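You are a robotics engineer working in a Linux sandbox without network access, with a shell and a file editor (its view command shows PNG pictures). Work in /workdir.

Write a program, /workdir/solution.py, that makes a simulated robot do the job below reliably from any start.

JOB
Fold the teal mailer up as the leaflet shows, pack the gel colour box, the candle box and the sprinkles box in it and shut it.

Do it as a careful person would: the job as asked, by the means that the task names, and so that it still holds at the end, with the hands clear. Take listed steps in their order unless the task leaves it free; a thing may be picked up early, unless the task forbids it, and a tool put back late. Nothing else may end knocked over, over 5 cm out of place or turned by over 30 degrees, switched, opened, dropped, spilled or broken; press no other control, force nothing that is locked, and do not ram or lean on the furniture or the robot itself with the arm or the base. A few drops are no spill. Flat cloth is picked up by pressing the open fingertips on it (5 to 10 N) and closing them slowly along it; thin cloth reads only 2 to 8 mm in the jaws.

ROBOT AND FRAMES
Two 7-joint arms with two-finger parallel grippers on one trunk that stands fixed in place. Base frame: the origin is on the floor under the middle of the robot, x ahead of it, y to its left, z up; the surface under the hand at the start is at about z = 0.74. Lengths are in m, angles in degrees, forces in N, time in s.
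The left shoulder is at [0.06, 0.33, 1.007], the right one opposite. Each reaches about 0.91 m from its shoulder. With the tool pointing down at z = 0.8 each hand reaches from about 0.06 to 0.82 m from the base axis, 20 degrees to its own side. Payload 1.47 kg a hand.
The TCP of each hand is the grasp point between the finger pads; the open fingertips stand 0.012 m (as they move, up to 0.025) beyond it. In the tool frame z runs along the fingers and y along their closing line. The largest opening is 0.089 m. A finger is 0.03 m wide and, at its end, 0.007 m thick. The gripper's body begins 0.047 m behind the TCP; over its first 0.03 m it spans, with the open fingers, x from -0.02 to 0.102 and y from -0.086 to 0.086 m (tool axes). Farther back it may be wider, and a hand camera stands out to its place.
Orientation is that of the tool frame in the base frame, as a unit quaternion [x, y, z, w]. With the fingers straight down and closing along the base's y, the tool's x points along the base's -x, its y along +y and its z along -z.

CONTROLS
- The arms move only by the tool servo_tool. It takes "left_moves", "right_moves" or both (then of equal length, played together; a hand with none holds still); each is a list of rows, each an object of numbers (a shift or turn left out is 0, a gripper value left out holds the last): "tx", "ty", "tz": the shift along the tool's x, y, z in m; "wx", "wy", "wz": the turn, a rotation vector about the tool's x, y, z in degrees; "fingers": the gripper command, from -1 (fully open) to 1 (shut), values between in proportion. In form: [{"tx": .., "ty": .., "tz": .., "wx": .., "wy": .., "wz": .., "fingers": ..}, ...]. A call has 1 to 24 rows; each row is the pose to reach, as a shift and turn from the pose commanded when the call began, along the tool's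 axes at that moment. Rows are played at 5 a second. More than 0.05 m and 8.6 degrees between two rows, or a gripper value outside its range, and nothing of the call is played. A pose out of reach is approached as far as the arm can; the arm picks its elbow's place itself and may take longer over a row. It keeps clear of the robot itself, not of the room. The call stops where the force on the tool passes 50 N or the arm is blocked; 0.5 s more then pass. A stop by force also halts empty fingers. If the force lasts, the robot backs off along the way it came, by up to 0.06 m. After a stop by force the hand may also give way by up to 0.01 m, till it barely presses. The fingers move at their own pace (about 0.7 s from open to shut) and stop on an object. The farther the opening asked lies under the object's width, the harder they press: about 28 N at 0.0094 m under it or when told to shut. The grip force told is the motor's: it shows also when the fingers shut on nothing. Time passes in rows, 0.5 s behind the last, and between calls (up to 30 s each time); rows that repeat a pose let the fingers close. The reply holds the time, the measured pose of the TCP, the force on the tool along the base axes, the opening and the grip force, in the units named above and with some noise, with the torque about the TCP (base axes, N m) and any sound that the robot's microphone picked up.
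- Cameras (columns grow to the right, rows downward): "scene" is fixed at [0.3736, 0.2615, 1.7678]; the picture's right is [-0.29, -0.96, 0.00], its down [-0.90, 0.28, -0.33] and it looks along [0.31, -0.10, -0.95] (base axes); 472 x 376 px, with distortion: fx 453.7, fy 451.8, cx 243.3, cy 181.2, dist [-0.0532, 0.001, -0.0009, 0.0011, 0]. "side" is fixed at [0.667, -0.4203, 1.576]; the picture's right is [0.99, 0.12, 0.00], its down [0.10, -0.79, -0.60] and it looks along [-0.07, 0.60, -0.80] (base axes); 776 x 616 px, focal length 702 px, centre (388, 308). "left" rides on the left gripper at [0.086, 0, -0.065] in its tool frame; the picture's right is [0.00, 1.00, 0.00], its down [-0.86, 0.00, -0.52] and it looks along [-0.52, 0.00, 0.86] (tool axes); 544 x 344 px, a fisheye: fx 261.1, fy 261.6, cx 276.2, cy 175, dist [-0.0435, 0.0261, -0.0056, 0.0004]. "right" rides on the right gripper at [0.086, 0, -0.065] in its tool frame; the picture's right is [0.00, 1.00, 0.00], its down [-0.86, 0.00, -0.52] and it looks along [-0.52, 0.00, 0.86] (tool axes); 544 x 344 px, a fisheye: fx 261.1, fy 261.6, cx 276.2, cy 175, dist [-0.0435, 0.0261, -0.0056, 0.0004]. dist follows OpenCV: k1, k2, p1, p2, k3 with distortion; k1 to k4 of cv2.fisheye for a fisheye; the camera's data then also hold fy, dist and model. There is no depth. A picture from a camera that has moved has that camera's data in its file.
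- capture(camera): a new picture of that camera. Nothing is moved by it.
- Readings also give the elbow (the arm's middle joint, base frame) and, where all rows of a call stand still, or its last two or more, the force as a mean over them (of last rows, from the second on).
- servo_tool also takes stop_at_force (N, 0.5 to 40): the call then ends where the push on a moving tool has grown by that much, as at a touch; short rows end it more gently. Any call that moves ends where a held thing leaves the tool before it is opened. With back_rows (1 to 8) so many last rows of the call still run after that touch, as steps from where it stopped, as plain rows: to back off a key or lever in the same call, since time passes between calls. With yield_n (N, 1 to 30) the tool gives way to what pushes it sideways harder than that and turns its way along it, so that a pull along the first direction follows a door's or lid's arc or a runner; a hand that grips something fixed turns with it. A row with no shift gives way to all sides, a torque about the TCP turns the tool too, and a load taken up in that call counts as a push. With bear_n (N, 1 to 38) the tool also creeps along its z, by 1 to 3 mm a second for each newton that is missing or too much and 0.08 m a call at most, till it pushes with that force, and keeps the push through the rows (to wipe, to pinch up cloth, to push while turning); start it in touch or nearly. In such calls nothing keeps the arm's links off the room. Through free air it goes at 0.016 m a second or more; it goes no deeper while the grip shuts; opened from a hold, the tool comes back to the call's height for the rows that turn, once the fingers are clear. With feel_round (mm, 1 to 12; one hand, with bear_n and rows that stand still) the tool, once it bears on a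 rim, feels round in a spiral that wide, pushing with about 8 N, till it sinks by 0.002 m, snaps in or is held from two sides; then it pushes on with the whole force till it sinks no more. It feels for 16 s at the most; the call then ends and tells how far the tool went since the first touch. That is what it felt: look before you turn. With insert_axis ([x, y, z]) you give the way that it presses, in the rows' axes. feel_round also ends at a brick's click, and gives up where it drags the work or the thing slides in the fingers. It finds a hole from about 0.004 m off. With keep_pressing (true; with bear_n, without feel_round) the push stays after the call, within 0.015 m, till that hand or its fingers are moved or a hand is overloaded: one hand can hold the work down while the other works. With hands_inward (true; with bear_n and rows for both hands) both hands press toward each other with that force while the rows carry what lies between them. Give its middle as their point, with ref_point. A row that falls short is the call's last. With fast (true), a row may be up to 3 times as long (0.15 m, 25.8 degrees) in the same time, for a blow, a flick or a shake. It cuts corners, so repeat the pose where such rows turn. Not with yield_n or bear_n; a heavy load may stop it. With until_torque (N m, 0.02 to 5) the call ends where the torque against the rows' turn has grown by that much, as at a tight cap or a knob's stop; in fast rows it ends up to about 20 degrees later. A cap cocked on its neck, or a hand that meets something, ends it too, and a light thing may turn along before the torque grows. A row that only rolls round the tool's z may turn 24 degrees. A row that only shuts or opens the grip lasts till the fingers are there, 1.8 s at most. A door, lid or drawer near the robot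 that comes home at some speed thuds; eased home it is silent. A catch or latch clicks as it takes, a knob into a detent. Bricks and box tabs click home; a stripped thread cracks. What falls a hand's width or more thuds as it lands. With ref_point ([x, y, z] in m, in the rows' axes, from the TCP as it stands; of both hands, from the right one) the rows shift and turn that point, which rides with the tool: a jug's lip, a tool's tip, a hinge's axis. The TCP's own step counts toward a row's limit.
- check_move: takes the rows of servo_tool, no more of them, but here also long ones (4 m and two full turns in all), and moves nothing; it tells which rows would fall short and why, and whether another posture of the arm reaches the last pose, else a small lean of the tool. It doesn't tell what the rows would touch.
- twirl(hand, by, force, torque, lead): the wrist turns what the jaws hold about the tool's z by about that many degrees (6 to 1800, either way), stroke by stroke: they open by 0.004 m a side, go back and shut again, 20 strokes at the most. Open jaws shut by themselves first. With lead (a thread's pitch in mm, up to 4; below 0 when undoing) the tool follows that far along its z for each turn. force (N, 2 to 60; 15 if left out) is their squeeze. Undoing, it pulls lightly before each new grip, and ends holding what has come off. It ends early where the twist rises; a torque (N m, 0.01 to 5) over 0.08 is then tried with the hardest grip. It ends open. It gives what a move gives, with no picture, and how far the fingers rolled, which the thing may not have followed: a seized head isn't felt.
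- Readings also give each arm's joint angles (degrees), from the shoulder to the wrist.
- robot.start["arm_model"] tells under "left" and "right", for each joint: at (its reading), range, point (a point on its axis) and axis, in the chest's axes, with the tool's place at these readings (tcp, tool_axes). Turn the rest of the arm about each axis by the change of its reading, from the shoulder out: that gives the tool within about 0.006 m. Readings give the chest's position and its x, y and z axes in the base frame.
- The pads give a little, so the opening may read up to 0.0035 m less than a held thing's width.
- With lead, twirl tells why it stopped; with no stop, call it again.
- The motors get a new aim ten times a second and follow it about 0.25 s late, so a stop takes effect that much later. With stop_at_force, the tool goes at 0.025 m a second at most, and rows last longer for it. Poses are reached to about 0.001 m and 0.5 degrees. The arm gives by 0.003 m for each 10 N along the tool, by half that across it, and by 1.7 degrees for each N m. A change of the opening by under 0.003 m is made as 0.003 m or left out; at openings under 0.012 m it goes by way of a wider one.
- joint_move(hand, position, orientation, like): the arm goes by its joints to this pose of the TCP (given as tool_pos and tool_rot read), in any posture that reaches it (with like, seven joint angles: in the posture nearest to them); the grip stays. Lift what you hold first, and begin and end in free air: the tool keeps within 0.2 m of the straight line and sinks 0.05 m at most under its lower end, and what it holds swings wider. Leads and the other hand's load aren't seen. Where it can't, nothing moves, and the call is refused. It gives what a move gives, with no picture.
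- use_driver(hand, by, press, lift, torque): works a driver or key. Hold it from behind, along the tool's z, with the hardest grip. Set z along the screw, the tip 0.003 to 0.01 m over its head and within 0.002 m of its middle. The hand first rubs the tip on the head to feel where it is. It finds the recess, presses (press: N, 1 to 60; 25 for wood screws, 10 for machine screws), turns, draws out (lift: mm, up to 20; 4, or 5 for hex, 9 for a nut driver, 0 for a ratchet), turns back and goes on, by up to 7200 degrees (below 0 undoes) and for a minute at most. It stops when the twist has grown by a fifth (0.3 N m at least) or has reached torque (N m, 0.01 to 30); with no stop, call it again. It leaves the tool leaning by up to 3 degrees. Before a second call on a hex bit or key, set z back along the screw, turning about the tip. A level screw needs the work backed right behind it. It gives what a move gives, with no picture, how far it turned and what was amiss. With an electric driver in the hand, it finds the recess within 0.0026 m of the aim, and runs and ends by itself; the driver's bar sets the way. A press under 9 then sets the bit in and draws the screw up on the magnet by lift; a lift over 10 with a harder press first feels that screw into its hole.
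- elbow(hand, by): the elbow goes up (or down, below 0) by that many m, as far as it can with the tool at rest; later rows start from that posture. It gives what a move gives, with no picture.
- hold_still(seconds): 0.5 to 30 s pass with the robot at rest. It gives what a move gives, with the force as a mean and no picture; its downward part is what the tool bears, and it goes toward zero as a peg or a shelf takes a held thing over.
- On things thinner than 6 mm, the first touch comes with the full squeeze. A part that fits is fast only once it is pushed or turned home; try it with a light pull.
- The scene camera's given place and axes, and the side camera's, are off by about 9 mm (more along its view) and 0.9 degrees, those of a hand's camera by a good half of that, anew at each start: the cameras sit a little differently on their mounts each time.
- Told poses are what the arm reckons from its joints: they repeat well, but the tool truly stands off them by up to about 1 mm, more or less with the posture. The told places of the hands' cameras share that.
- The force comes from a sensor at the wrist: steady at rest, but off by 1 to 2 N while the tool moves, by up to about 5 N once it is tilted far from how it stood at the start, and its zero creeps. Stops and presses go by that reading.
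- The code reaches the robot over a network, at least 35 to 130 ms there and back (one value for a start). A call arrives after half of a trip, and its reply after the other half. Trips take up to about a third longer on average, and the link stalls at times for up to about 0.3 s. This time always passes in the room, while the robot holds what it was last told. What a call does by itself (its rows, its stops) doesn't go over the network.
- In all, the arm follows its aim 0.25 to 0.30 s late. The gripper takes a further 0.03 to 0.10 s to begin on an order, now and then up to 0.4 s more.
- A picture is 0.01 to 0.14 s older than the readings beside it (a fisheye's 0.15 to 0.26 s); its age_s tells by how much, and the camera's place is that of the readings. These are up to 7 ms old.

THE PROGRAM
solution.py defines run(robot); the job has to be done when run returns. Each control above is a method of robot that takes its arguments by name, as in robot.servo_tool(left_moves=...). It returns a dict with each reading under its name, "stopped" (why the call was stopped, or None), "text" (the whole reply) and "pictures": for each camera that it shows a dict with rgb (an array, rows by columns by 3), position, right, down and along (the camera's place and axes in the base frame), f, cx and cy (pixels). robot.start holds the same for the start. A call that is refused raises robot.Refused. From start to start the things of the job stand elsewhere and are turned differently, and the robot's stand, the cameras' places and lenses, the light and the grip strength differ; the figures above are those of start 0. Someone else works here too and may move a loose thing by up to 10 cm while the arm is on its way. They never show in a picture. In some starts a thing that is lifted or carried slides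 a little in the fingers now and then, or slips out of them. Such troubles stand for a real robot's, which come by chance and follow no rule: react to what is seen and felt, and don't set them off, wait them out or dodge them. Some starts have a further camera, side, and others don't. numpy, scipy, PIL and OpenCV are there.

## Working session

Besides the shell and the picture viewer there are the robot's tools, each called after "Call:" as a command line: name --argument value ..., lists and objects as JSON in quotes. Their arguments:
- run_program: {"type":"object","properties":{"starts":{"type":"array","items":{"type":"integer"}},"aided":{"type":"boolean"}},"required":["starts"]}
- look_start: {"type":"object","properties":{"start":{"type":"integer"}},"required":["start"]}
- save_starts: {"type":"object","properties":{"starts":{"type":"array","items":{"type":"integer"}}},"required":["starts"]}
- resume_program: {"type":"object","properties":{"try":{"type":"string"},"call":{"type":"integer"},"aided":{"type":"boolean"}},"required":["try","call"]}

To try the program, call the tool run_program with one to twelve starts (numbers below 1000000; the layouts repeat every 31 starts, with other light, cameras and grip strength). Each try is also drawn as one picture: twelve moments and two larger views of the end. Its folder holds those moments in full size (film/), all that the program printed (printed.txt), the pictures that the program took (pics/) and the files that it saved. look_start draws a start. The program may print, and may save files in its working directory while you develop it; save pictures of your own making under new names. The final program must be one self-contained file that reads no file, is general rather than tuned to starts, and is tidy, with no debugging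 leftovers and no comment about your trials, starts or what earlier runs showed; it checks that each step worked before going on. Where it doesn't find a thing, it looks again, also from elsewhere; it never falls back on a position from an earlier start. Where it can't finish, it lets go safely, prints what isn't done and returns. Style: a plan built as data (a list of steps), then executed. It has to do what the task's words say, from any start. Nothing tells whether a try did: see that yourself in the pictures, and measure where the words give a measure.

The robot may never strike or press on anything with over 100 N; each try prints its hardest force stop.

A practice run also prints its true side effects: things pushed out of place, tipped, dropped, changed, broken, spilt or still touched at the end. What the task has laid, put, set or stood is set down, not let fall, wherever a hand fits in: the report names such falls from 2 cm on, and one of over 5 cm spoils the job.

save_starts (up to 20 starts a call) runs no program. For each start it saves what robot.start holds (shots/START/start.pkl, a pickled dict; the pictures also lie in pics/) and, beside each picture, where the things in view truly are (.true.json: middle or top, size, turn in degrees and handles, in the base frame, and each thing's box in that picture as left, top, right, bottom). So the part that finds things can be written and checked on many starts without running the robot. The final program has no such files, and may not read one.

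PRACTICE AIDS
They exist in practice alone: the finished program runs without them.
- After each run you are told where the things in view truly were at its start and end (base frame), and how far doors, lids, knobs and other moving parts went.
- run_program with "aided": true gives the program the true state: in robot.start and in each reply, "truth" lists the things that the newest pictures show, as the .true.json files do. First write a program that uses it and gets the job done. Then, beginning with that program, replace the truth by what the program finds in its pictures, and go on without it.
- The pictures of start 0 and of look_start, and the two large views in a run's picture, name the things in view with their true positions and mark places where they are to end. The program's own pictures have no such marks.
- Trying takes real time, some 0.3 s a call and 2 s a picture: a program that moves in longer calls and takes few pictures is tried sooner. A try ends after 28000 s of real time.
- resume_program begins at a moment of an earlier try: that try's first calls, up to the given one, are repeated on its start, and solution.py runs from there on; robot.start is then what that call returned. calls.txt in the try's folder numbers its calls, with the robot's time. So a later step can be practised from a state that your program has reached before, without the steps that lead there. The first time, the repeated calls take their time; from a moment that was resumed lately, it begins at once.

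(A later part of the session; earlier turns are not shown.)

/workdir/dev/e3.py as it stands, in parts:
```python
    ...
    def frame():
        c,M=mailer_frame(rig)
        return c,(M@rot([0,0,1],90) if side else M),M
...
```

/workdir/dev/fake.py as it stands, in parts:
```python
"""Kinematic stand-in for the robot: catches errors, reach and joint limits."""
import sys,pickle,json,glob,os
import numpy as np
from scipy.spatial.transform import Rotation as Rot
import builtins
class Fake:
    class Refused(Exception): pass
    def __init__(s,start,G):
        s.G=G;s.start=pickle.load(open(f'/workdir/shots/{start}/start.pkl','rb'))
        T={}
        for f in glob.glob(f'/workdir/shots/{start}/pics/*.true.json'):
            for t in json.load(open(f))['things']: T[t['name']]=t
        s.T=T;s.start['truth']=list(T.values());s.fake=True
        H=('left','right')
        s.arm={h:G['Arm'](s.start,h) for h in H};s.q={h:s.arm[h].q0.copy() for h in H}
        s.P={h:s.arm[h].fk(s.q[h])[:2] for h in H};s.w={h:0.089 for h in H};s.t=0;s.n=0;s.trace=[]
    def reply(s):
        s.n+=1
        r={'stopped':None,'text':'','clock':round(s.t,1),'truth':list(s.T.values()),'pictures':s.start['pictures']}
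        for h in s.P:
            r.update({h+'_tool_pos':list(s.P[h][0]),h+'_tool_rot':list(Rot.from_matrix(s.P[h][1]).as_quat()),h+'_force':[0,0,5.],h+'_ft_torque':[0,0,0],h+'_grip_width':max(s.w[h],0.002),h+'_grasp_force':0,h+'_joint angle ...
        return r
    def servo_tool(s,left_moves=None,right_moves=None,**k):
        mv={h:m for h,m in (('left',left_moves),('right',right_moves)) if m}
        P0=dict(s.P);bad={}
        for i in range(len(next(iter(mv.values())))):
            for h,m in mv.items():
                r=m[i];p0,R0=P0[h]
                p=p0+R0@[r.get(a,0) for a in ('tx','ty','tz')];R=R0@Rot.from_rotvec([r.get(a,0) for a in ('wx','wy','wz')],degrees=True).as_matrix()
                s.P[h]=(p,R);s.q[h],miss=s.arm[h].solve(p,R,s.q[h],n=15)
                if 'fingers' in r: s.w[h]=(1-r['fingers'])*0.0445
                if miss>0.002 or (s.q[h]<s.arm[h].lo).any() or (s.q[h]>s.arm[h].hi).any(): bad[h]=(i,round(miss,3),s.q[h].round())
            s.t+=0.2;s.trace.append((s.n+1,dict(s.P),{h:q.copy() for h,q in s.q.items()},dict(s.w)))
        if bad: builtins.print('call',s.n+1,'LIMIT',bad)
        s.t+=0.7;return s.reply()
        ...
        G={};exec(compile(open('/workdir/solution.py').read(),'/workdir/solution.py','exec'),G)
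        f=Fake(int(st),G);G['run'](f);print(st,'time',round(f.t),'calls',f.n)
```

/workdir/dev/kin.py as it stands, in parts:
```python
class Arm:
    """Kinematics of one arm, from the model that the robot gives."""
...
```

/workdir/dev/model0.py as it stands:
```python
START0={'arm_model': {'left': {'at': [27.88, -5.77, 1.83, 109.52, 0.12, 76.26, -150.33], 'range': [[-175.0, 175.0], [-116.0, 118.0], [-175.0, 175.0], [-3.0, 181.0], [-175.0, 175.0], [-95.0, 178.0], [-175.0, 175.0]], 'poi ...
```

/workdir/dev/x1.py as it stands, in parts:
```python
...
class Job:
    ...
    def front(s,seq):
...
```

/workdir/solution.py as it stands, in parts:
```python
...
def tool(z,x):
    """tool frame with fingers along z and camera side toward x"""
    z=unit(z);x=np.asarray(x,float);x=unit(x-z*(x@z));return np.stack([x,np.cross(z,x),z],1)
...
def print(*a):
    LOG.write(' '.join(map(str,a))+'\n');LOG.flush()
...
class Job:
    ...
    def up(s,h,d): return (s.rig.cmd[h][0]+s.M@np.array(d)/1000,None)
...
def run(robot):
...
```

View /workdir/v/a.png

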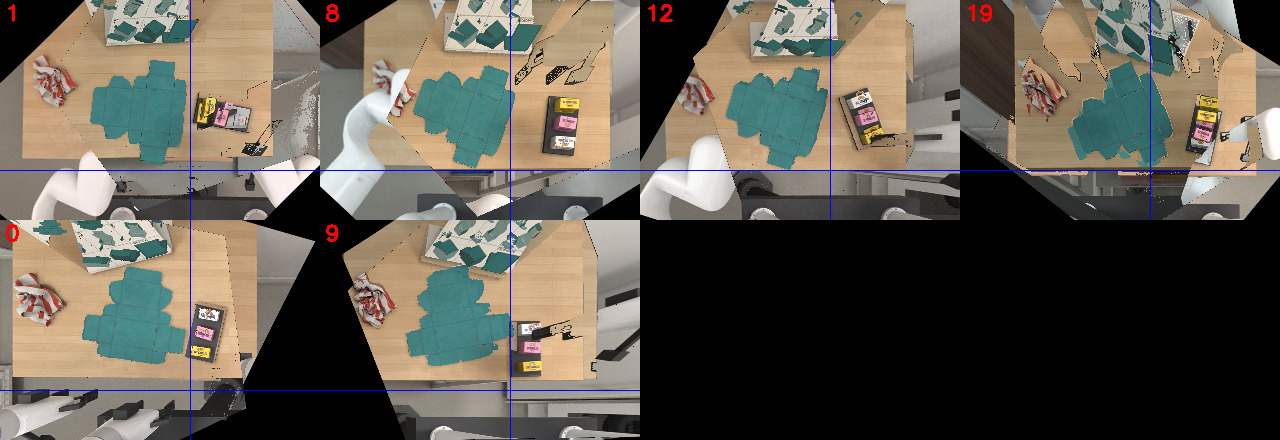

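```bash
mkdir -p /workdir/src; cd /workdir/src; cat > a_core.py <<'E'
"""Fold the teal mailer, pack three small boxes in it and shut it.

Lengths are in mm, angles in degrees and forces in N. The mailer's frame has its origin on the
table under the middle of the floor panel, X to the right, Y toward the lid and Z up.
"""
from collections import namedtuple

import cv2
import numpy as np
from scipy.ndimage import map_coordinates
from scipy.optimize import least_squares
from scipy.spatial.transform import Rotation

X, Y, Z = np.eye(3)
LEFT, RIGHT = -1, 1
HAND = {LEFT: "left", RIGHT: "right"}
OPEN = 89.0
TABLE = 740.0

Pose = namedtuple("Pose", "p R width")


class Failed(Exception):
    """A step did not work."""


def require(condition, complaint):
    if not condition:
        raise Failed(complaint)


# ---------------------------------------------------------------------------------- geometry

def unit(v):
    v = np.asarray(v, float)
    return v / np.linalg.norm(v)


def rot(axis, degrees):
    return Rotation.from_rotvec(unit(axis) * np.radians(degrees)).as_matrix()


def turn_between(A, B):
    """The rotation vector, in degrees and in A's axes, that takes A to B."""
    return Rotation.from_matrix(A.T @ B).as_rotvec(degrees=True)


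def cos_sin(degrees):
    return np.cos(np.radians(degrees)), np.sin(np.radians(degrees))


def wrap(degrees, period=360):
    return (degrees + period / 2) % period - period / 2


def attitude(camera=Y, right=0.0, front=0.0):
    """Fingers down and the camera toward `camera`, then the wrist leant to the right and the front."""
    x = unit(camera)
    return rot(Y, right) @ rot(X, front) @ np.stack([x, np.cross(-Z, x), -Z], axis=1)


def tip_reach(width):
    """How far the fingertips stand beyond the TCP at this opening."""
    return np.sqrt(55.0 ** 2 - (width / 2 - 9) ** 2) - 30.04


class Frame:
    """A place and heading on the table."""

    def __init__(self, x, y, yaw):
        self.origin, self.yaw, self.R = np.array([x, y, TABLE]), yaw, rot(Z, yaw)

    def to_base(self, points):
        return np.asarray(points, float) @ self.R.T + self.origin

    def to_local(self, points):
        return (np.asarray(points, float) - self.origin) @ self.R

    def pose(self, tip, R, width=0.0, finger=0, edge=0):
        """The tool pose that puts a point of the fingertips at `tip`.

        `finger` (-1, 0, 1 along the tool's y) picks a pad or the middle between the two, and
        `edge` (along the tool's x) picks a corner of the tip or its middle.
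        """
        R = self.R @ R
        return Pose(self.to_base(tip) - R @ [15.5 * edge, finger * width / 2, tip_reach(width)], R, width)

    def turned(self, pose, pivot, axis, degrees):
        """`pose` carried round an axis of this frame."""
        Q, pivot = rot(self.R @ axis, degrees), self.to_base(pivot)
        return Pose(pivot + Q @ (pose.p - pivot), Q @ pose.R, pose.width)

    def carried(self, pose, other):
        """`pose` as it stands once this frame has been moved onto `other`."""
        return Pose(other.to_base(self.to_local(pose.p)), other.R @ self.R.T @ pose.R, pose.width)


def shifted(pose, by, width=None):
    return Pose(pose.p + by, pose.R, pose.width if width is None else width)


def backed(pose, distance):
    return shifted(pose, -distance * pose.R[:, 2])


# -------------------------------------------------------------------------------------- arms

class Chain:
    """The kinematics of one arm, from the model that the robot gives."""

    def __init__(self, start, hand):
        model = start["arm_model"][hand]
        chest, at = np.array(start["chest axes"]), np.array(start["chest position"])
        self.q0 = np.array(model["at"])
        self.low, self.high = np.array(model["range"]).T
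        self.points = (np.array(model["point"]) @ chest + at) * 1000
        self.axes = np.array([unit(a @ chest) for a in np.array(model["axis"])])
        self.p0 = (np.array(model["tcp"]) @ chest + at) * 1000
        self.R0 = Rotation.from_quat(start[hand + "_tool_rot"]).as_matrix()

    def forward(self, q):
        """The tool's place and axes, and how its place and turn follow each joint."""
        R, t, points, axes = np.eye(3), np.zeros(3), [], []
        turns = Rotation.from_rotvec(self.axes * np.radians(q - self.q0)[:, None]).as_matrix()
        for axis, point, Q in zip(self.axes, self.points, turns):
            points.append(R @ point + t)
            axes.append(R @ axis)
            t, R = t + R @ (point - Q @ point), R @ Q
        p = R @ self.p0 + t
        return p, R @ self.R0, np.cross(axes, p - points).T, np.array(axes).T

    def solve(self, pose, q, rounds=60, elbow_up=0.05):
        """Joint angles for `pose` from the guess `q`, and by how much they miss it."""
        for _ in range(rounds):
            p, R, moves, turns = self.forward(q)
            error = np.r_[(pose.p - p) / 1000, 0.3 * Rotation.from_matrix(pose.R @ R.T).as_rotvec()]
            J = np.r_[moves / 1000, 0.3 * turns, elbow_up * np.eye(7)[2:3]]
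            wanted = np.r_[error, -elbow_up * np.radians(q[2])]
            change = np.degrees(np.linalg.solve(J.T @ J + 1e-4 * np.eye(7), J.T @ wanted))
            if np.abs(change).max() < 0.01:
                break
            q = q + change * min(1, 15 / np.abs(change).max())
        return q, np.linalg.norm(error) * 1000

    def posture(self, pose):
        """The plain elbow-up posture for `pose`, and by how much it misses it."""
        wrist = backed(pose, 250).p - self.points[0]
        q = np.array([np.degrees(np.arctan2(wrist[1], wrist[0])) * self.axes[0, 2], 10, 0, 110, 0, 60, 0])
        R = self.forward(q)[1]
        roll = np.degrees(np.arctan2(R[:, 1] @ pose.R[:, 0], R[:, 0] @ pose.R[:, 0]))
        q[6] = roll * np.sign(self.axes[6] @ self.R0[:, 2])
        q, miss = self.solve(pose, q)
        q[::2] = wrap(q[::2])
        return q, miss


class Arms:
    """Both arms, driven through lists of poses in the base frame."""

    def __init__(self, robot):
        self.robot, self.reading = robot, robot.start
        self.chain = {side: Chain(robot.start, name) for side, name in HAND.items()}
        self.aim = {side: self.measured(side) for side in HAND}
        self.zero = {side: np.zeros(3) for side in HAND}
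        self.heard = ""

    def read(self, side, what):
        return np.array(self.reading[f"{HAND[side]}_{what}"], float)

    def width(self, side):
        return float(self.read(side, "grip_width")) * 1000

    def measured(self, side):
        R = Rotation.from_quat(self.read(side, "tool_rot")).as_matrix()
        return Pose(self.read(side, "tool_pos") * 1000, R, self.width(side))

    def take_aim_from_readings(self, side):
        self.aim[side] = self.measured(side)._replace(width=self.aim[side].width)

    def tare(self, side):
        self.zero[side] = self.read(side, "force")

    def force(self, side):
        return self.read(side, "force") - self.zero[side]

    def row(self, side, pose):
        aim = self.aim[side]
        values = np.r_[aim.R.T @ (pose.p - aim.p) / 1000, turn_between(aim.R, pose.R),
                       np.clip(1 - 2 * pose.width / OPEN, -1, 1)]
        return dict(zip(("tx", "ty", "tz", "wx", "wy", "wz", "fingers"), map(float, values)))

    def subdivide(self, ways, step, turn):
        """Paths of equal length through each hand's poses, in rows of at most `step` and `turn`."""
        paths = {side: [self.aim[side]] for side in ways}
        for i in range(max(map(len, ways.values()))):
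            legs = {side: (paths[side][-1], way[min(i, len(way) - 1)]) for side, way in ways.items()}
            rows = max(max(np.linalg.norm(b.p - a.p) / step, np.linalg.norm(turn_between(a.R, b.R)) / turn)
                       for a, b in legs.values())
            for side, (a, b) in legs.items():
                twist = turn_between(a.R, b.R)
                for f in np.linspace(0, 1, max(1, int(np.ceil(rows - 1e-6))) + 1)[1:]:
                    R = a.R @ Rotation.from_rotvec(twist * f, degrees=True).as_matrix()
                    paths[side].append(Pose(a.p + f * (b.p - a.p), R, a.width + f * (b.width - a.width)))
        return {side: path[1:] for side, path in paths.items()}

    def move(self, ways, step=48.0, turn=8.4):
        """Take each hand in `ways` through its pose or list of poses, all in time with each other."""
        ways = {side: way if isinstance(way, list) else [way] for side, way in ways.items()}
        paths = self.subdivide(ways, step, turn)
        for first in range(0, max(map(len, paths.values())), 20):
            part = {side: path[first:first + 20] for side, path in paths.items()}
            self.reading = self.robot.servo_tool(
                **{HAND[side] + "_moves": [self.row(side, pose) for pose in path] for side, path in part.items()})
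            self.heard += self.reading["text"]
            self.aim.update({side: path[-1] for side, path in part.items()})
            if self.reading["stopped"] or "out of reach" in self.reading["text"]:
                for side in HAND if self.reading["stopped"] else ways:
                    self.take_aim_from_readings(side)
                raise Failed(self.reading["stopped"] or "a pose is out of reach")

    def travel(self, side, pose):
        """Go to a pose in free air by the joints, ending in the plain posture."""
        chain = self.chain[side]
        like = np.clip(chain.posture(pose)[0], chain.low, chain.high)
        try:
            self.reading = self.robot.joint_move(
                hand=HAND[side], position=(pose.p / 1000).tolist(),
                orientation=Rotation.from_matrix(pose.R).as_quat().tolist(), like=like.tolist())
        except self.robot.Refused:
            self.move({side: pose})
            return
        self.take_aim_from_readings(side)
        require(not self.reading["stopped"], self.reading["stopped"])

    def picture(self, camera):
        return self.robot.capture(camera=camera)["pictures"][camera]
E
cat > d_dev.py <<'E'

# ================================================================= DEV HARNESS
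import pickle
LOG=open('log.txt','w')
def log(*a):
    LOG.write(' '.join(map(str,a))+'\n');LOG.flush()
np.set_printoptions(precision=1,suppress=True,linewidth=200)
class Spy:
    def __init__(s,robot):
        s.r=robot;s.Refused=robot.Refused;s.start=dict(robot.start);s.T={};s.n=0;s.data=[];s.fake=type(robot).__name__=='Fake';s.job=None
        s.resumed='arm_model' not in s.start or s.start.get('clock',0)>0
        s.take(s.start)
    def take(s,r):
        for t in r.get('truth') or []: s.T[t['name']]=t
    def angles(s,r=None):
        ts=r.get('truth') or [] if r else s.T.values()
        return ' '.join('%s=%.0f'%(''.join(w[0] for w in t['name'].split()[2:]),t['now']) for t in sorted(ts,key=lambda t:t['name']) if abs(t.get('now',0))>1.5)
    def note(s,r,kind):
        import sys
        s.n+=1;s.take(r);f=sys._getframe(2);who=[]
        while f and len(who)<1:
            if f.f_code.co_name not in('move','travel','picture','go'): who.append('%s:%d'%(f.f_code.co_name,f.f_lineno-f.f_code.co_firstlineno))
            f=f.f_back
        m=s.T.get('teal mailer',{})
        if 'clock' in r and 'left_force' in r:
            M=s.job.frame.R if s.job and s.job.frame else np.eye(3)
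            F=lambda h:'%.0f,%.0f,%.0f'%tuple(np.round(M.T@r[h+'_force'])+0.)
            extra=[l for l in r['text'].split('\n') if 'short' in l or 'stopped' in l or 'sound' in l or 'click' in l]
            a=s.angles(r);old=getattr(s,'olda',{});new=dict(x.split('=') for x in a.split())
            for t in r.get('truth') or []:
                if 'now' in t: new.setdefault(''.join(w[0] for w in t['name'].split()[2:]),'0')
            ch=' '.join('%s=%s'%kv for kv in new.items() if old.get(kv[0],'0')!=kv[1]);old.update(new);s.olda=old
            mm='m%s,%s,%s/%d/%d'%(*[int(v*1000) for v in m['centre']],m['yaw'],m['tilt']) if m else ''
            log('#%d t%.0f'%(s.n,r['clock']),kind+who[0],mm if mm!=getattr(s,'oldm','') else '',ch,'L',F('left'),'R',F('right'),*[e[:230] for e in extra]);s.oldm=mm
        s.data.append((s.n,who[0],{k:v for k,v in r.items() if k not in('pictures',)},{k:tuple(v) for k,v in s.job.arms.aim.items()} if s.job else None,r.get('pictures') if kind=='P ' else None))
        return r
    def servo_tool(s,**k): return s.note(s.r.servo_tool(**k),'')
    def hold_still(s,**k): return s.note(s.r.hold_still(**k),'W ')
    def joint_move(s,**k):
        try: return s.note(s.r.joint_move(**k),'J ')
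        except s.Refused as e: s.n+=1;log('#%d refused'%s.n,k['hand'],e);raise
    def capture(s,**k): return s.note(s.r.capture(**k),'P ')
    def check_move(s,**k): s.n+=1;return s.r.check_move(**k)
_chain=Chain.__init__
def _init(self,start,hand): _chain(self,start if 'arm_model' in start and not start.get('clock') else START0,hand)
Chain.__init__=_init
def true_frame(spy):
    T=spy.T;m=T['teal mailer'];yaw=m['yaw'];c=np.array(m['centre'][:2])*1000
    return Frame(*c,yaw)
_require=require
def dev_run(robot,first=0,last=None,truth=True,offset=0):
    global require,print
    spy=Spy(robot);spy.n=offset;print=log
    if spy.fake: require=lambda c,m:None
    job=Job(spy);spy.job=job;job.spy=spy
    if truth: use_truth(job,spy)
    try:
        for name,step,*args in PLAN[first:last]:
            log('==',name,'after call',spy.n);step(job,*args)
            if not spy.fake: 
                spy.capture(camera='side');log('   ',spy.angles())
    except (Failed,robot.Refused) as e:
        log('FAILED',e);spy.capture(camera='side')
    except Exception:
        import traceback;log(traceback.format_exc())
        if spy.fake: raise
    if not spy.fake: pickle.dump(spy.data,open('data.pkl','wb'))
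E
cat > c_job.py <<'E'

# ------------------------------------------------------------------------------------- steps

BASE = Frame(0, 0, 0)
TILTED = attitude(front=30)


class Job:
    def __init__(self, robot):
        self.arms = Arms(robot)
        self.frame = None

    def at(self, *args, **options):
        return self.frame.pose(*args, **options)

    def go(self, side, way, **pace):
        self.arms.move({side: way}, **pace)

    def raised(self, side, by, width=None):
        return shifted(self.arms.aim[side], self.frame.R @ by, width)

    def wait(self, seconds):
        self.arms.reading = self.arms.robot.hold_still(seconds=float(seconds))

    def outward(self, side, point):
        """The level direction from a shoulder to a point."""
        return unit((point - self.arms.chain[side].points[0]) * [1, 1, 0])

    def give(self, side, force):
        """How far an arm yields to this force on its tool."""
        r = self.outward(side, self.arms.aim[side].p)
        return (0.45 * np.eye(3) + 0.18 * (np.outer(r, Z) + np.outer(Z, r))) @ force

    def bear_down(self, side, touch, force):
        """From just above `touch`, press straight down there and stay."""
        self.arms.tare(side)
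        self.go(side, [touch, shifted(touch, -self.give(side, force * Z))], step=7)
        for _ in range(3):
            missing = force * Z - self.arms.force(side)
            if abs(missing[2]) < 0.3 * force:
                return
            self.go(side, shifted(self.arms.aim[side], -self.give(side, missing)))
        raise Failed("the hand did not come to bear on the mailer")

    def park(self):
        for side in (LEFT, RIGHT):
            self.arms.travel(side, BASE.pose([400, -side * 330, 250], attitude(X), OPEN))

    def pry_side(self, side, front):
        """Lift the free edge of a side wall by friction and bend it till it stays up."""
        R = attitude(right=2.5 * side, front=front)
        outer = int(np.sign(R[0, 1])) * side

        def pad(inward, z):
            return self.at([side * (250 - inward), -14 * bool(front), z], R, OPEN, outer, -bool(front))

        self.go(side, [pad(-9, 60), pad(-9, 8)])
        self.arms.tare(side)
        for z in (-0.7, -1.7, -2.7, -3.7):
            self.go(side, pad(-8, z), step=4)
            if self.arms.force(side)[2] > 1.8:
                break
        self.go(side, pad(3.5, z), step=3)
        curl = [(0.4, 3), (1.2, 8), (2.5, 14), (4.7, 22), (8, 31), (12, 41), (17, 50),
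                (24, 58), (32, 64), (42, 68), (52, 69), (62, 69)]
        self.go(side, [pad(3.5 + inward, z + 1 + up) for inward, up in curl])
        self.go(side, [pad(55, 85), pad(-12, 85)])

    def take_handle(self, side, front):
        """Sweep the bent-up inner wall upright with one pad and pinch it."""
        R = attitude(front=front)
        outer = int(np.sign(R[0, 1])) * side
        sweep = [(262, 85), (262, 14), (240, 14), (226, 22), (212, 30), (197, 36), (182, 38)]
        way = [self.at([side * x, 0, z], R, 50, outer) for x, z in sweep]
        way += [self.at([side * 182, 0, 38], R, width, outer) for width in (34, 18, 3)]
        self.go(side, way + [self.at([side * 180.5, 0, 38], R)] * 3, step=30)
        log('width',self.arms.width(side),self.arms.read(side,'grasp_force'))

    def make_handle(self):
        self.look()
        spot = [70, 0, 3]
        away = self.frame.R.T @ self.outward(RIGHT, self.frame.to_base(spot))
        hold = self.at(spot, rot(np.cross(away, Z), 20) @ attitude(away), edge=-1)
        self.arms.travel(LEFT, self.at([-215, 0, 110], attitude(), OPEN))
        self.go(RIGHT, [shifted(hold, 100 * Z), shifted(hold, 8 * Z)])
        self.bear_down(RIGHT, hold, 10)
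        self.pry_side(LEFT, 0)
        self.look()
        self.take_handle(LEFT, 0)

    def drag(self):
        self.go(RIGHT, [self.raised(RIGHT, [0, 0, 100]), BASE.pose([520, -130, 150], attitude(X), 0)])
        self.look()
        goal = self.goal()
        self.go(LEFT, self.frame.carried(self.arms.aim[LEFT], goal), step=20, turn=5)
        self.frame = goal
        self.look()

    def let_go_handle(self):
        return [self.raised(LEFT, [0, 0, 0], 30)] * 2 + [self.raised(LEFT, [-10, 0, 70], 30)]

    def raise_back(self):
        R = attitude(right=50)
        grip = self.arms.aim[LEFT]
        self.arms.move({LEFT: [grip, self.frame.turned(grip, [0, -134, 0], X, 10)],
                        RIGHT: [self.at([185, 210, 90], R), self.at([180, 210, 11], R)]}, step=30)
        self.go(RIGHT, self.at([138, 210, 11], R), step=15)
        hold = self.at([-80, -35, 3], rot([1, -1, 0], 42) @ attitude([1, 1, 0]), edge=-1)
        hold = self.at([-80, -35, 7.5], rot([1, -1, 0], 42) @ attitude([-1, 1, 0]))
        self.go(LEFT, [self.frame.turned(grip, [0, -134, 0], X, 3)])
        self.go(LEFT, self.let_go_handle() + [shifted(hold, 90 * Z), shifted(hold, 20 * Z)])
        self.bear_down(LEFT, hold, 22)

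        def wing(angle):
            c, s = cos_sin(angle)
            return self.at([138, 66.5 + 146 * c + 16 * s, 146 * s - 20 * c], R)

        self.go(RIGHT, [wing(a) for a in (20, 30, 40, 50, 60, 70, 80)])
        self.go(RIGHT, [wing(60), wing(40), wing(25), shifted(wing(25), self.frame.R @ [50, 0, 0])])

    def crease_back(self):
        self.look()
        R = attitude(right=50)

        def wall(angle, x=60):
            c, s = cos_sin(angle)
            return self.at([x, 66.5 + 80 * c + 1.5 * s, 1.5 + 80 * s - 1.5 * c], R, edge=-1)

        self.go(RIGHT, [wall(45, 190), wall(45, 150), wall(70, 130), wall(90, 110), wall(95, 80)]
                + [wall(a, 80) for a in (105, 115, 125, 135, 140)], step=20)
        self.wait(30)
        self.go(RIGHT, [wall(a, 80) for a in (125, 110, 95, 80, 70)] + [wall(70, 200)], step=30)

    def raise_front(self):
        self.go(LEFT, [self.raised(LEFT, [0, 0, 40]), self.at([-237, 0, 100], TILTED, 50)])
        self.look()
        self.take_handle(LEFT, 30)
        R = attitude(front=42)
        grip = self.arms.aim[LEFT]
        self.go(RIGHT, [self.at([200, -60, 110], attitude(right=25, front=25)), self.at([40, -165, 90], R, edge=1)])
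        self.arms.move({LEFT: self.frame.turned(grip, [0, 68, 0], X, -16),
                        RIGHT: self.at([40, -160, 25], R, edge=1)}, step=15)
        self.go(RIGHT, self.at([40, -110, 25], R, edge=1), step=15)
        hold = self.at([-92, 20, 7], attitude(right=-35))
        self.go(LEFT, [self.frame.turned(grip, [0, 68, 0], X, -11)])
        self.go(LEFT, self.let_go_handle() + [shifted(hold, self.frame.R @ [-90, 0, 90]), shifted(hold, 20 * Z)])
        self.bear_down(LEFT, hold, 22)

        def wall(angle):
            c, s = cos_sin(angle)
            return self.at([40, -66.5 - 54 * c - 1.5 * s, 1.5 + 54 * s - 1.5 * c], R, edge=1)

        self.go(RIGHT, [wall(a) for a in (35, 45, 55, 65, 75, 85)])
        self.look()
        self.go(RIGHT, [wall(a) for a in (95, 105, 115, 125, 135, 140)])
        self.wait(30)
        self.go(RIGHT, [wall(a) for a in (125, 110, 95, 80, 65)])


PLAN = [
    ("park", Job.park),
    ("handle", Job.make_handle),
    ("drag", Job.drag),
    ("raise back", Job.raise_back),
    ("crease back", Job.crease_back),
    ("raise front", Job.raise_front),
]
E
cat > e_truth.py <<'E'
def use_truth(job,spy):
    def look():
        if not spy.fake or job.frame is None: job.frame=true_frame(spy)
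    job.look=look;look()
    b=spy.T.get('black slate board')
    job.goal=lambda:Frame(450,300 if b and b['centre'][1]>-0.2 else 100,-90)
E
cat > mk <<'E'
#!/bin/bash
# usage: mk "args of dev_run"
cd /workdir/src; cat a_core.py $(ls b_*.py 2>/dev/null) c_job.py ../dev/model0.py d_dev.py e_truth.py > ../solution.py; echo "def run(robot): dev_run(robot,$1)" >> ../solution.py
E
chmod +x mk; cp ../dev/last .
python3 - <<'E'
s=open('/workdir/dev/fake.py').read()
s=s.replace("G['Arm'](s.start,h)","Arm(s.start,h)").replace("import builtins","import builtins\nexec(open('/workdir/dev/kin.py').read())")
s=s.replace("if bad: builtins","s.ext={h:(np.minimum(s.ext[h][0],q),np.maximum(s.ext[h][1],q)) for h,q in s.q.items()} if s.n>2 else {h:(q,q) for h,q in s.q.items()}\n        if bad: builtins")
s=s.replace("'calls',f.n)","'calls',f.n,*[(h[0],list(map(int,a)),list(map(int,b))) for h,(a,b) in f.ext.items()])")
s=s.replace("builtins.print('call',s.n+1,'LIMIT'","builtins.print('call',s.n+1,[f.name for f in traceback.extract_stack()][3:6],'LIMIT'").replace("import sys,","import traceback,sys,")
s=s.replace("h+'_force':[0,0,5.]","h+'_force':[0,0,0.]")
s=s.replace("f=Fake(int(st),G);","f=Fake(int(st),G);G['Job'].bear_down=lambda j,side,touch,force:j.go(side,touch,step=7);")
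open('fake.py','w').write(s)
E
./mk; python3 fake.py 14 0 19 1
```

```text
Traceback (most recent call last):
  File "/workdir/src/fake.py", line 49, in <module>
    f=Fake(int(st),G);G['Job'].bear_down=lambda j,side,touch,force:j.go(side,touch,step=7);G['run'](f);print(st,'time',round(f.t),'calls',f.n,*[(h[0],list(map(int,a)),list(map(int,b))) for h,(a,b) in f.ext.items()])
                                                                                           ~~~~~~~~^^^
  File "/workdir/solution.py", line 478, in run
    def run(robot): dev_run(robot,)
                    ~~~~~~~^^^^^^^^
  File "/workdir/solution.py", line 463, in dev_run
    log('==',name,'after call',spy.n);step(job,*args)
                                      ~~~~^^^^^^^^^^^
  File "/workdir/solution.py", line 321, in make_handle
    self.go(RIGHT, [shifted(hold, 100 * Z), shifted(hold, 8 * Z)])
    ~~~~~~~^^^^^^^^^^^^^^^^^^^^^^^^^^^^^^^^^^^^^^^^^^^^^^^^^^^^^^^
  File "/workdir/solution.py", line 253, in go
    self.arms.move({side: way}, **pace)
    ~~~~~~~~~~~~~~^^^^^^^^^^^^^^^^^^^^^
  File "/workdir/solution.py", line 212, in move
    self.reading = self.robot.servo_tool(
                   ~~~~~~~~~~~~~~~~~~~~~^
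  File "/workdir/solution.py", line 441, in servo_tool
    def servo_tool(s,**k): return s.note(s.r.servo_tool(**k),'')
                                         ~~~~~~~~~~~~~~^^^^^
  File "/workdir/src/fake.py", line 35, in servo_tool
    s.ext={h:(np.minimum(s.ext[h][0],q),np.maximum(s.ext[h][1],q)) for h,q in s.q.items()} if s.n>2 else {h:(q,q) for h,q in s.q.items()}
                         ^^^^^
AttributeError: 'Fake' object has no attribute 'ext'
```

```bash
cd /workdir/src; ls -la; wc -l *; cat a_core.py
```

```text
total 48
drwxr-xr-x 2 agent agent 4096 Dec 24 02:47 .
drwxr-xr-x 9 agent agent 4096 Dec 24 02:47 ..
-rw-r--r-- 1 agent agent 9933 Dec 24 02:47 a_core.py
-rw-r--r-- 1 agent agent 7221 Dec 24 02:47 c_job.py
-rw-r--r-- 1 agent agent 3732 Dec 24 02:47 d_dev.py
-rw-r--r-- 1 agent agent  251 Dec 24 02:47 e_truth.py
-rw-r--r-- 1 agent agent 3270 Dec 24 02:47 fake.py
-rwxr-xr-x 1 agent agent   61 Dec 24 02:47 last
-rwxr-xr-x 1 agent agent  221 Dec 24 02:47 mk
  236 a_core.py
  167 c_job.py
   67 d_dev.py
    6 e_truth.py
   49 fake.py
    2 last
    3 mk
  530 total
"""Fold the teal mailer, pack three small boxes in it and shut it.

Lengths are in mm, angles in degrees and forces in N. The mailer's frame has its origin on the
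table under the middle of the floor panel, X to the right, Y toward the lid and Z up.
"""
from collections import namedtuple

import cv2
import numpy as np
from scipy.ndimage import map_coordinates
from scipy.optimize import least_squares
from scipy.spatial.transform import Rotation

X, Y, Z = np.eye(3)
LEFT, RIGHT = -1, 1
HAND = {LEFT: "left", RIGHT: "right"}
OPEN = 89.0
TABLE = 740.0

Pose = namedtuple("Pose", "p R width")


class Failed(Exception):
    """A step did not work."""


def require(condition, complaint):
    if not condition:
        raise Failed(complaint)


# ---------------------------------------------------------------------------------- geometry

def unit(v):
    v = np.asarray(v, float)
    return v / np.linalg.norm(v)


def rot(axis, degrees):
    return Rotation.from_rotvec(unit(axis) * np.radians(degrees)).as_matrix()


def turn_between(A, B):
    """The rotation vector, in degrees and in A's axes, that takes A to B."""
    return Rotation.from_matrix(A.T @ B).as_rotvec(degrees=True)


def cos_sin(degrees):
    return np.cos(np.radians(degrees)), np.sin(np.radians(degrees))


def wrap(degrees, period=360):
    return (degrees + period / 2) % period - period / 2


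def attitude(camera=Y, right=0.0, front=0.0):
    """Fingers down and the camera toward `camera`, then the wrist leant to the right and the front."""
    x = unit(camera)
    return rot(Y, right) @ rot(X, front) @ np.stack([x, np.cross(-Z, x), -Z], axis=1)


def tip_reach(width):
    """How far the fingertips stand beyond the TCP at this opening."""
    return np.sqrt(55.0 ** 2 - (width / 2 - 9) ** 2) - 30.04


class Frame:
    """A place and heading on the table."""

    def __init__(self, x, y, yaw):
        self.origin, self.yaw, self.R = np.array([x, y, TABLE]), yaw, rot(Z, yaw)

    def to_base(self, points):
        return np.asarray(points, float) @ self.R.T + self.origin

    def to_local(self, points):
        return (np.asarray(points, float) - self.origin) @ self.R

    def pose(self, tip, R, width=0.0, finger=0, edge=0):
        """The tool pose that puts a point of the fingertips at `tip`.

        `finger` (-1, 0, 1 along the tool's y) picks a pad or the middle between the two, and
        `edge` (along the tool's x) picks a corner of the tip or its middle.
        """
        R = self.R @ R
        return Pose(self.to_base(tip) - R @ [15.5 * edge, finger * width / 2, tip_reach(width)], R, width)

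    def turned(self, pose, pivot, axis, degrees):
        """`pose` carried round an axis of this frame."""
        Q, pivot = rot(self.R @ axis, degrees), self.to_base(pivot)
        return Pose(pivot + Q @ (pose.p - pivot), Q @ pose.R, pose.width)

    def carried(self, pose, other):
        """`pose` as it stands once this frame has been moved onto `other`."""
        return Pose(other.to_base(self.to_local(pose.p)), other.R @ self.R.T @ pose.R, pose.width)


def shifted(pose, by, width=None):
    return Pose(pose.p + by, pose.R, pose.width if width is None else width)


def backed(pose, distance):
    return shifted(pose, -distance * pose.R[:, 2])


# -------------------------------------------------------------------------------------- arms

class Chain:
    """The kinematics of one arm, from the model that the robot gives."""

    def __init__(self, start, hand):
        model = start["arm_model"][hand]
        chest, at = np.array(start["chest axes"]), np.array(start["chest position"])
        self.q0 = np.array(model["at"])
        self.low, self.high = np.array(model["range"]).T
        self.points = (np.array(model["point"]) @ chest + at) * 1000
        self.axes = np.array([unit(a @ chest) for a in np.array(model["axis"])])
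        self.p0 = (np.array(model["tcp"]) @ chest + at) * 1000
        self.R0 = Rotation.from_quat(start[hand + "_tool_rot"]).as_matrix()

    def forward(self, q):
        """The tool's place and axes, and how its place and turn follow each joint."""
        R, t, points, axes = np.eye(3), np.zeros(3), [], []
        turns = Rotation.from_rotvec(self.axes * np.radians(q - self.q0)[:, None]).as_matrix()
        for axis, point, Q in zip(self.axes, self.points, turns):
            points.append(R @ point + t)
            axes.append(R @ axis)
            t, R = t + R @ (point - Q @ point), R @ Q
        p = R @ self.p0 + t
        return p, R @ self.R0, np.cross(axes, p - points).T, np.array(axes).T

    def solve(self, pose, q, rounds=60, elbow_up=0.05):
        """Joint angles for `pose` from the guess `q`, and by how much they miss it."""
        for _ in range(rounds):
            p, R, moves, turns = self.forward(q)
            error = np.r_[(pose.p - p) / 1000, 0.3 * Rotation.from_matrix(pose.R @ R.T).as_rotvec()]
            J = np.r_[moves / 1000, 0.3 * turns, elbow_up * np.eye(7)[2:3]]
            wanted = np.r_[error, -elbow_up * np.radians(q[2])]
            change = np.degrees(np.linalg.solve(J.T @ J + 1e-4 * np.eye(7), J.T @ wanted))
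            if np.abs(change).max() < 0.01:
                break
            q = q + change * min(1, 15 / np.abs(change).max())
        return q, np.linalg.norm(error) * 1000

    def posture(self, pose):
        """The plain elbow-up posture for `pose`, and by how much it misses it."""
        wrist = backed(pose, 250).p - self.points[0]
        q = np.array([np.degrees(np.arctan2(wrist[1], wrist[0])) * self.axes[0, 2], 10, 0, 110, 0, 60, 0])
        R = self.forward(q)[1]
        roll = np.degrees(np.arctan2(R[:, 1] @ pose.R[:, 0], R[:, 0] @ pose.R[:, 0]))
        q[6] = roll * np.sign(self.axes[6] @ self.R0[:, 2])
        q, miss = self.solve(pose, q)
        q[::2] = wrap(q[::2])
        return q, miss


class Arms:
    """Both arms, driven through lists of poses in the base frame."""

    def __init__(self, robot):
        self.robot, self.reading = robot, robot.start
        self.chain = {side: Chain(robot.start, name) for side, name in HAND.items()}
        self.aim = {side: self.measured(side) for side in HAND}
        self.zero = {side: np.zeros(3) for side in HAND}
        self.heard = ""

    def read(self, side, what):
        return np.array(self.reading[f"{HAND[side]}_{what}"], float)

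    def width(self, side):
        return float(self.read(side, "grip_width")) * 1000

    def measured(self, side):
        R = Rotation.from_quat(self.read(side, "tool_rot")).as_matrix()
        return Pose(self.read(side, "tool_pos") * 1000, R, self.width(side))

    def take_aim_from_readings(self, side):
        self.aim[side] = self.measured(side)._replace(width=self.aim[side].width)

    def tare(self, side):
        self.zero[side] = self.read(side, "force")

    def force(self, side):
        return self.read(side, "force") - self.zero[side]

    def row(self, side, pose):
        aim = self.aim[side]
        values = np.r_[aim.R.T @ (pose.p - aim.p) / 1000, turn_between(aim.R, pose.R),
                       np.clip(1 - 2 * pose.width / OPEN, -1, 1)]
        return dict(zip(("tx", "ty", "tz", "wx", "wy", "wz", "fingers"), map(float, values)))

    def subdivide(self, ways, step, turn):
        """Paths of equal length through each hand's poses, in rows of at most `step` and `turn`."""
        paths = {side: [self.aim[side]] for side in ways}
        for i in range(max(map(len, ways.values()))):
            legs = {side: (paths[side][-1], way[min(i, len(way) - 1)]) for side, way in ways.items()}
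            rows = max(max(np.linalg.norm(b.p - a.p) / step, np.linalg.norm(turn_between(a.R, b.R)) / turn)
                       for a, b in legs.values())
            for side, (a, b) in legs.items():
                twist = turn_between(a.R, b.R)
                for f in np.linspace(0, 1, max(1, int(np.ceil(rows - 1e-6))) + 1)[1:]:
                    R = a.R @ Rotation.from_rotvec(twist * f, degrees=True).as_matrix()
                    paths[side].append(Pose(a.p + f * (b.p - a.p), R, a.width + f * (b.width - a.width)))
        return {side: path[1:] for side, path in paths.items()}

    def move(self, ways, step=48.0, turn=8.4):
        """Take each hand in `ways` through its pose or list of poses, all in time with each other."""
        ways = {side: way if isinstance(way, list) else [way] for side, way in ways.items()}
        paths = self.subdivide(ways, step, turn)
        for first in range(0, max(map(len, paths.values())), 20):
            part = {side: path[first:first + 20] for side, path in paths.items()}
            self.reading = self.robot.servo_tool(
                **{HAND[side] + "_moves": [self.row(side, pose) for pose in path] for side, path in part.items()})
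            self.heard += self.reading["text"]
            self.aim.update({side: path[-1] for side, path in part.items()})
            if self.reading["stopped"] or "out of reach" in self.reading["text"]:
                for side in HAND if self.reading["stopped"] else ways:
                    self.take_aim_from_readings(side)
                raise Failed(self.reading["stopped"] or "a pose is out of reach")

    def travel(self, side, pose):
        """Go to a pose in free air by the joints, ending in the plain posture."""
        chain = self.chain[side]
        like = np.clip(chain.posture(pose)[0], chain.low, chain.high)
        try:
            self.reading = self.robot.joint_move(
                hand=HAND[side], position=(pose.p / 1000).tolist(),
                orientation=Rotation.from_matrix(pose.R).as_quat().tolist(), like=like.tolist())
        except self.robot.Refused:
            self.move({side: pose})
            return
        self.take_aim_from_readings(side)
        require(not self.reading["stopped"], self.reading["stopped"])

    def picture(self, camera):
        return self.robot.capture(camera=camera)["pictures"][camera]
```

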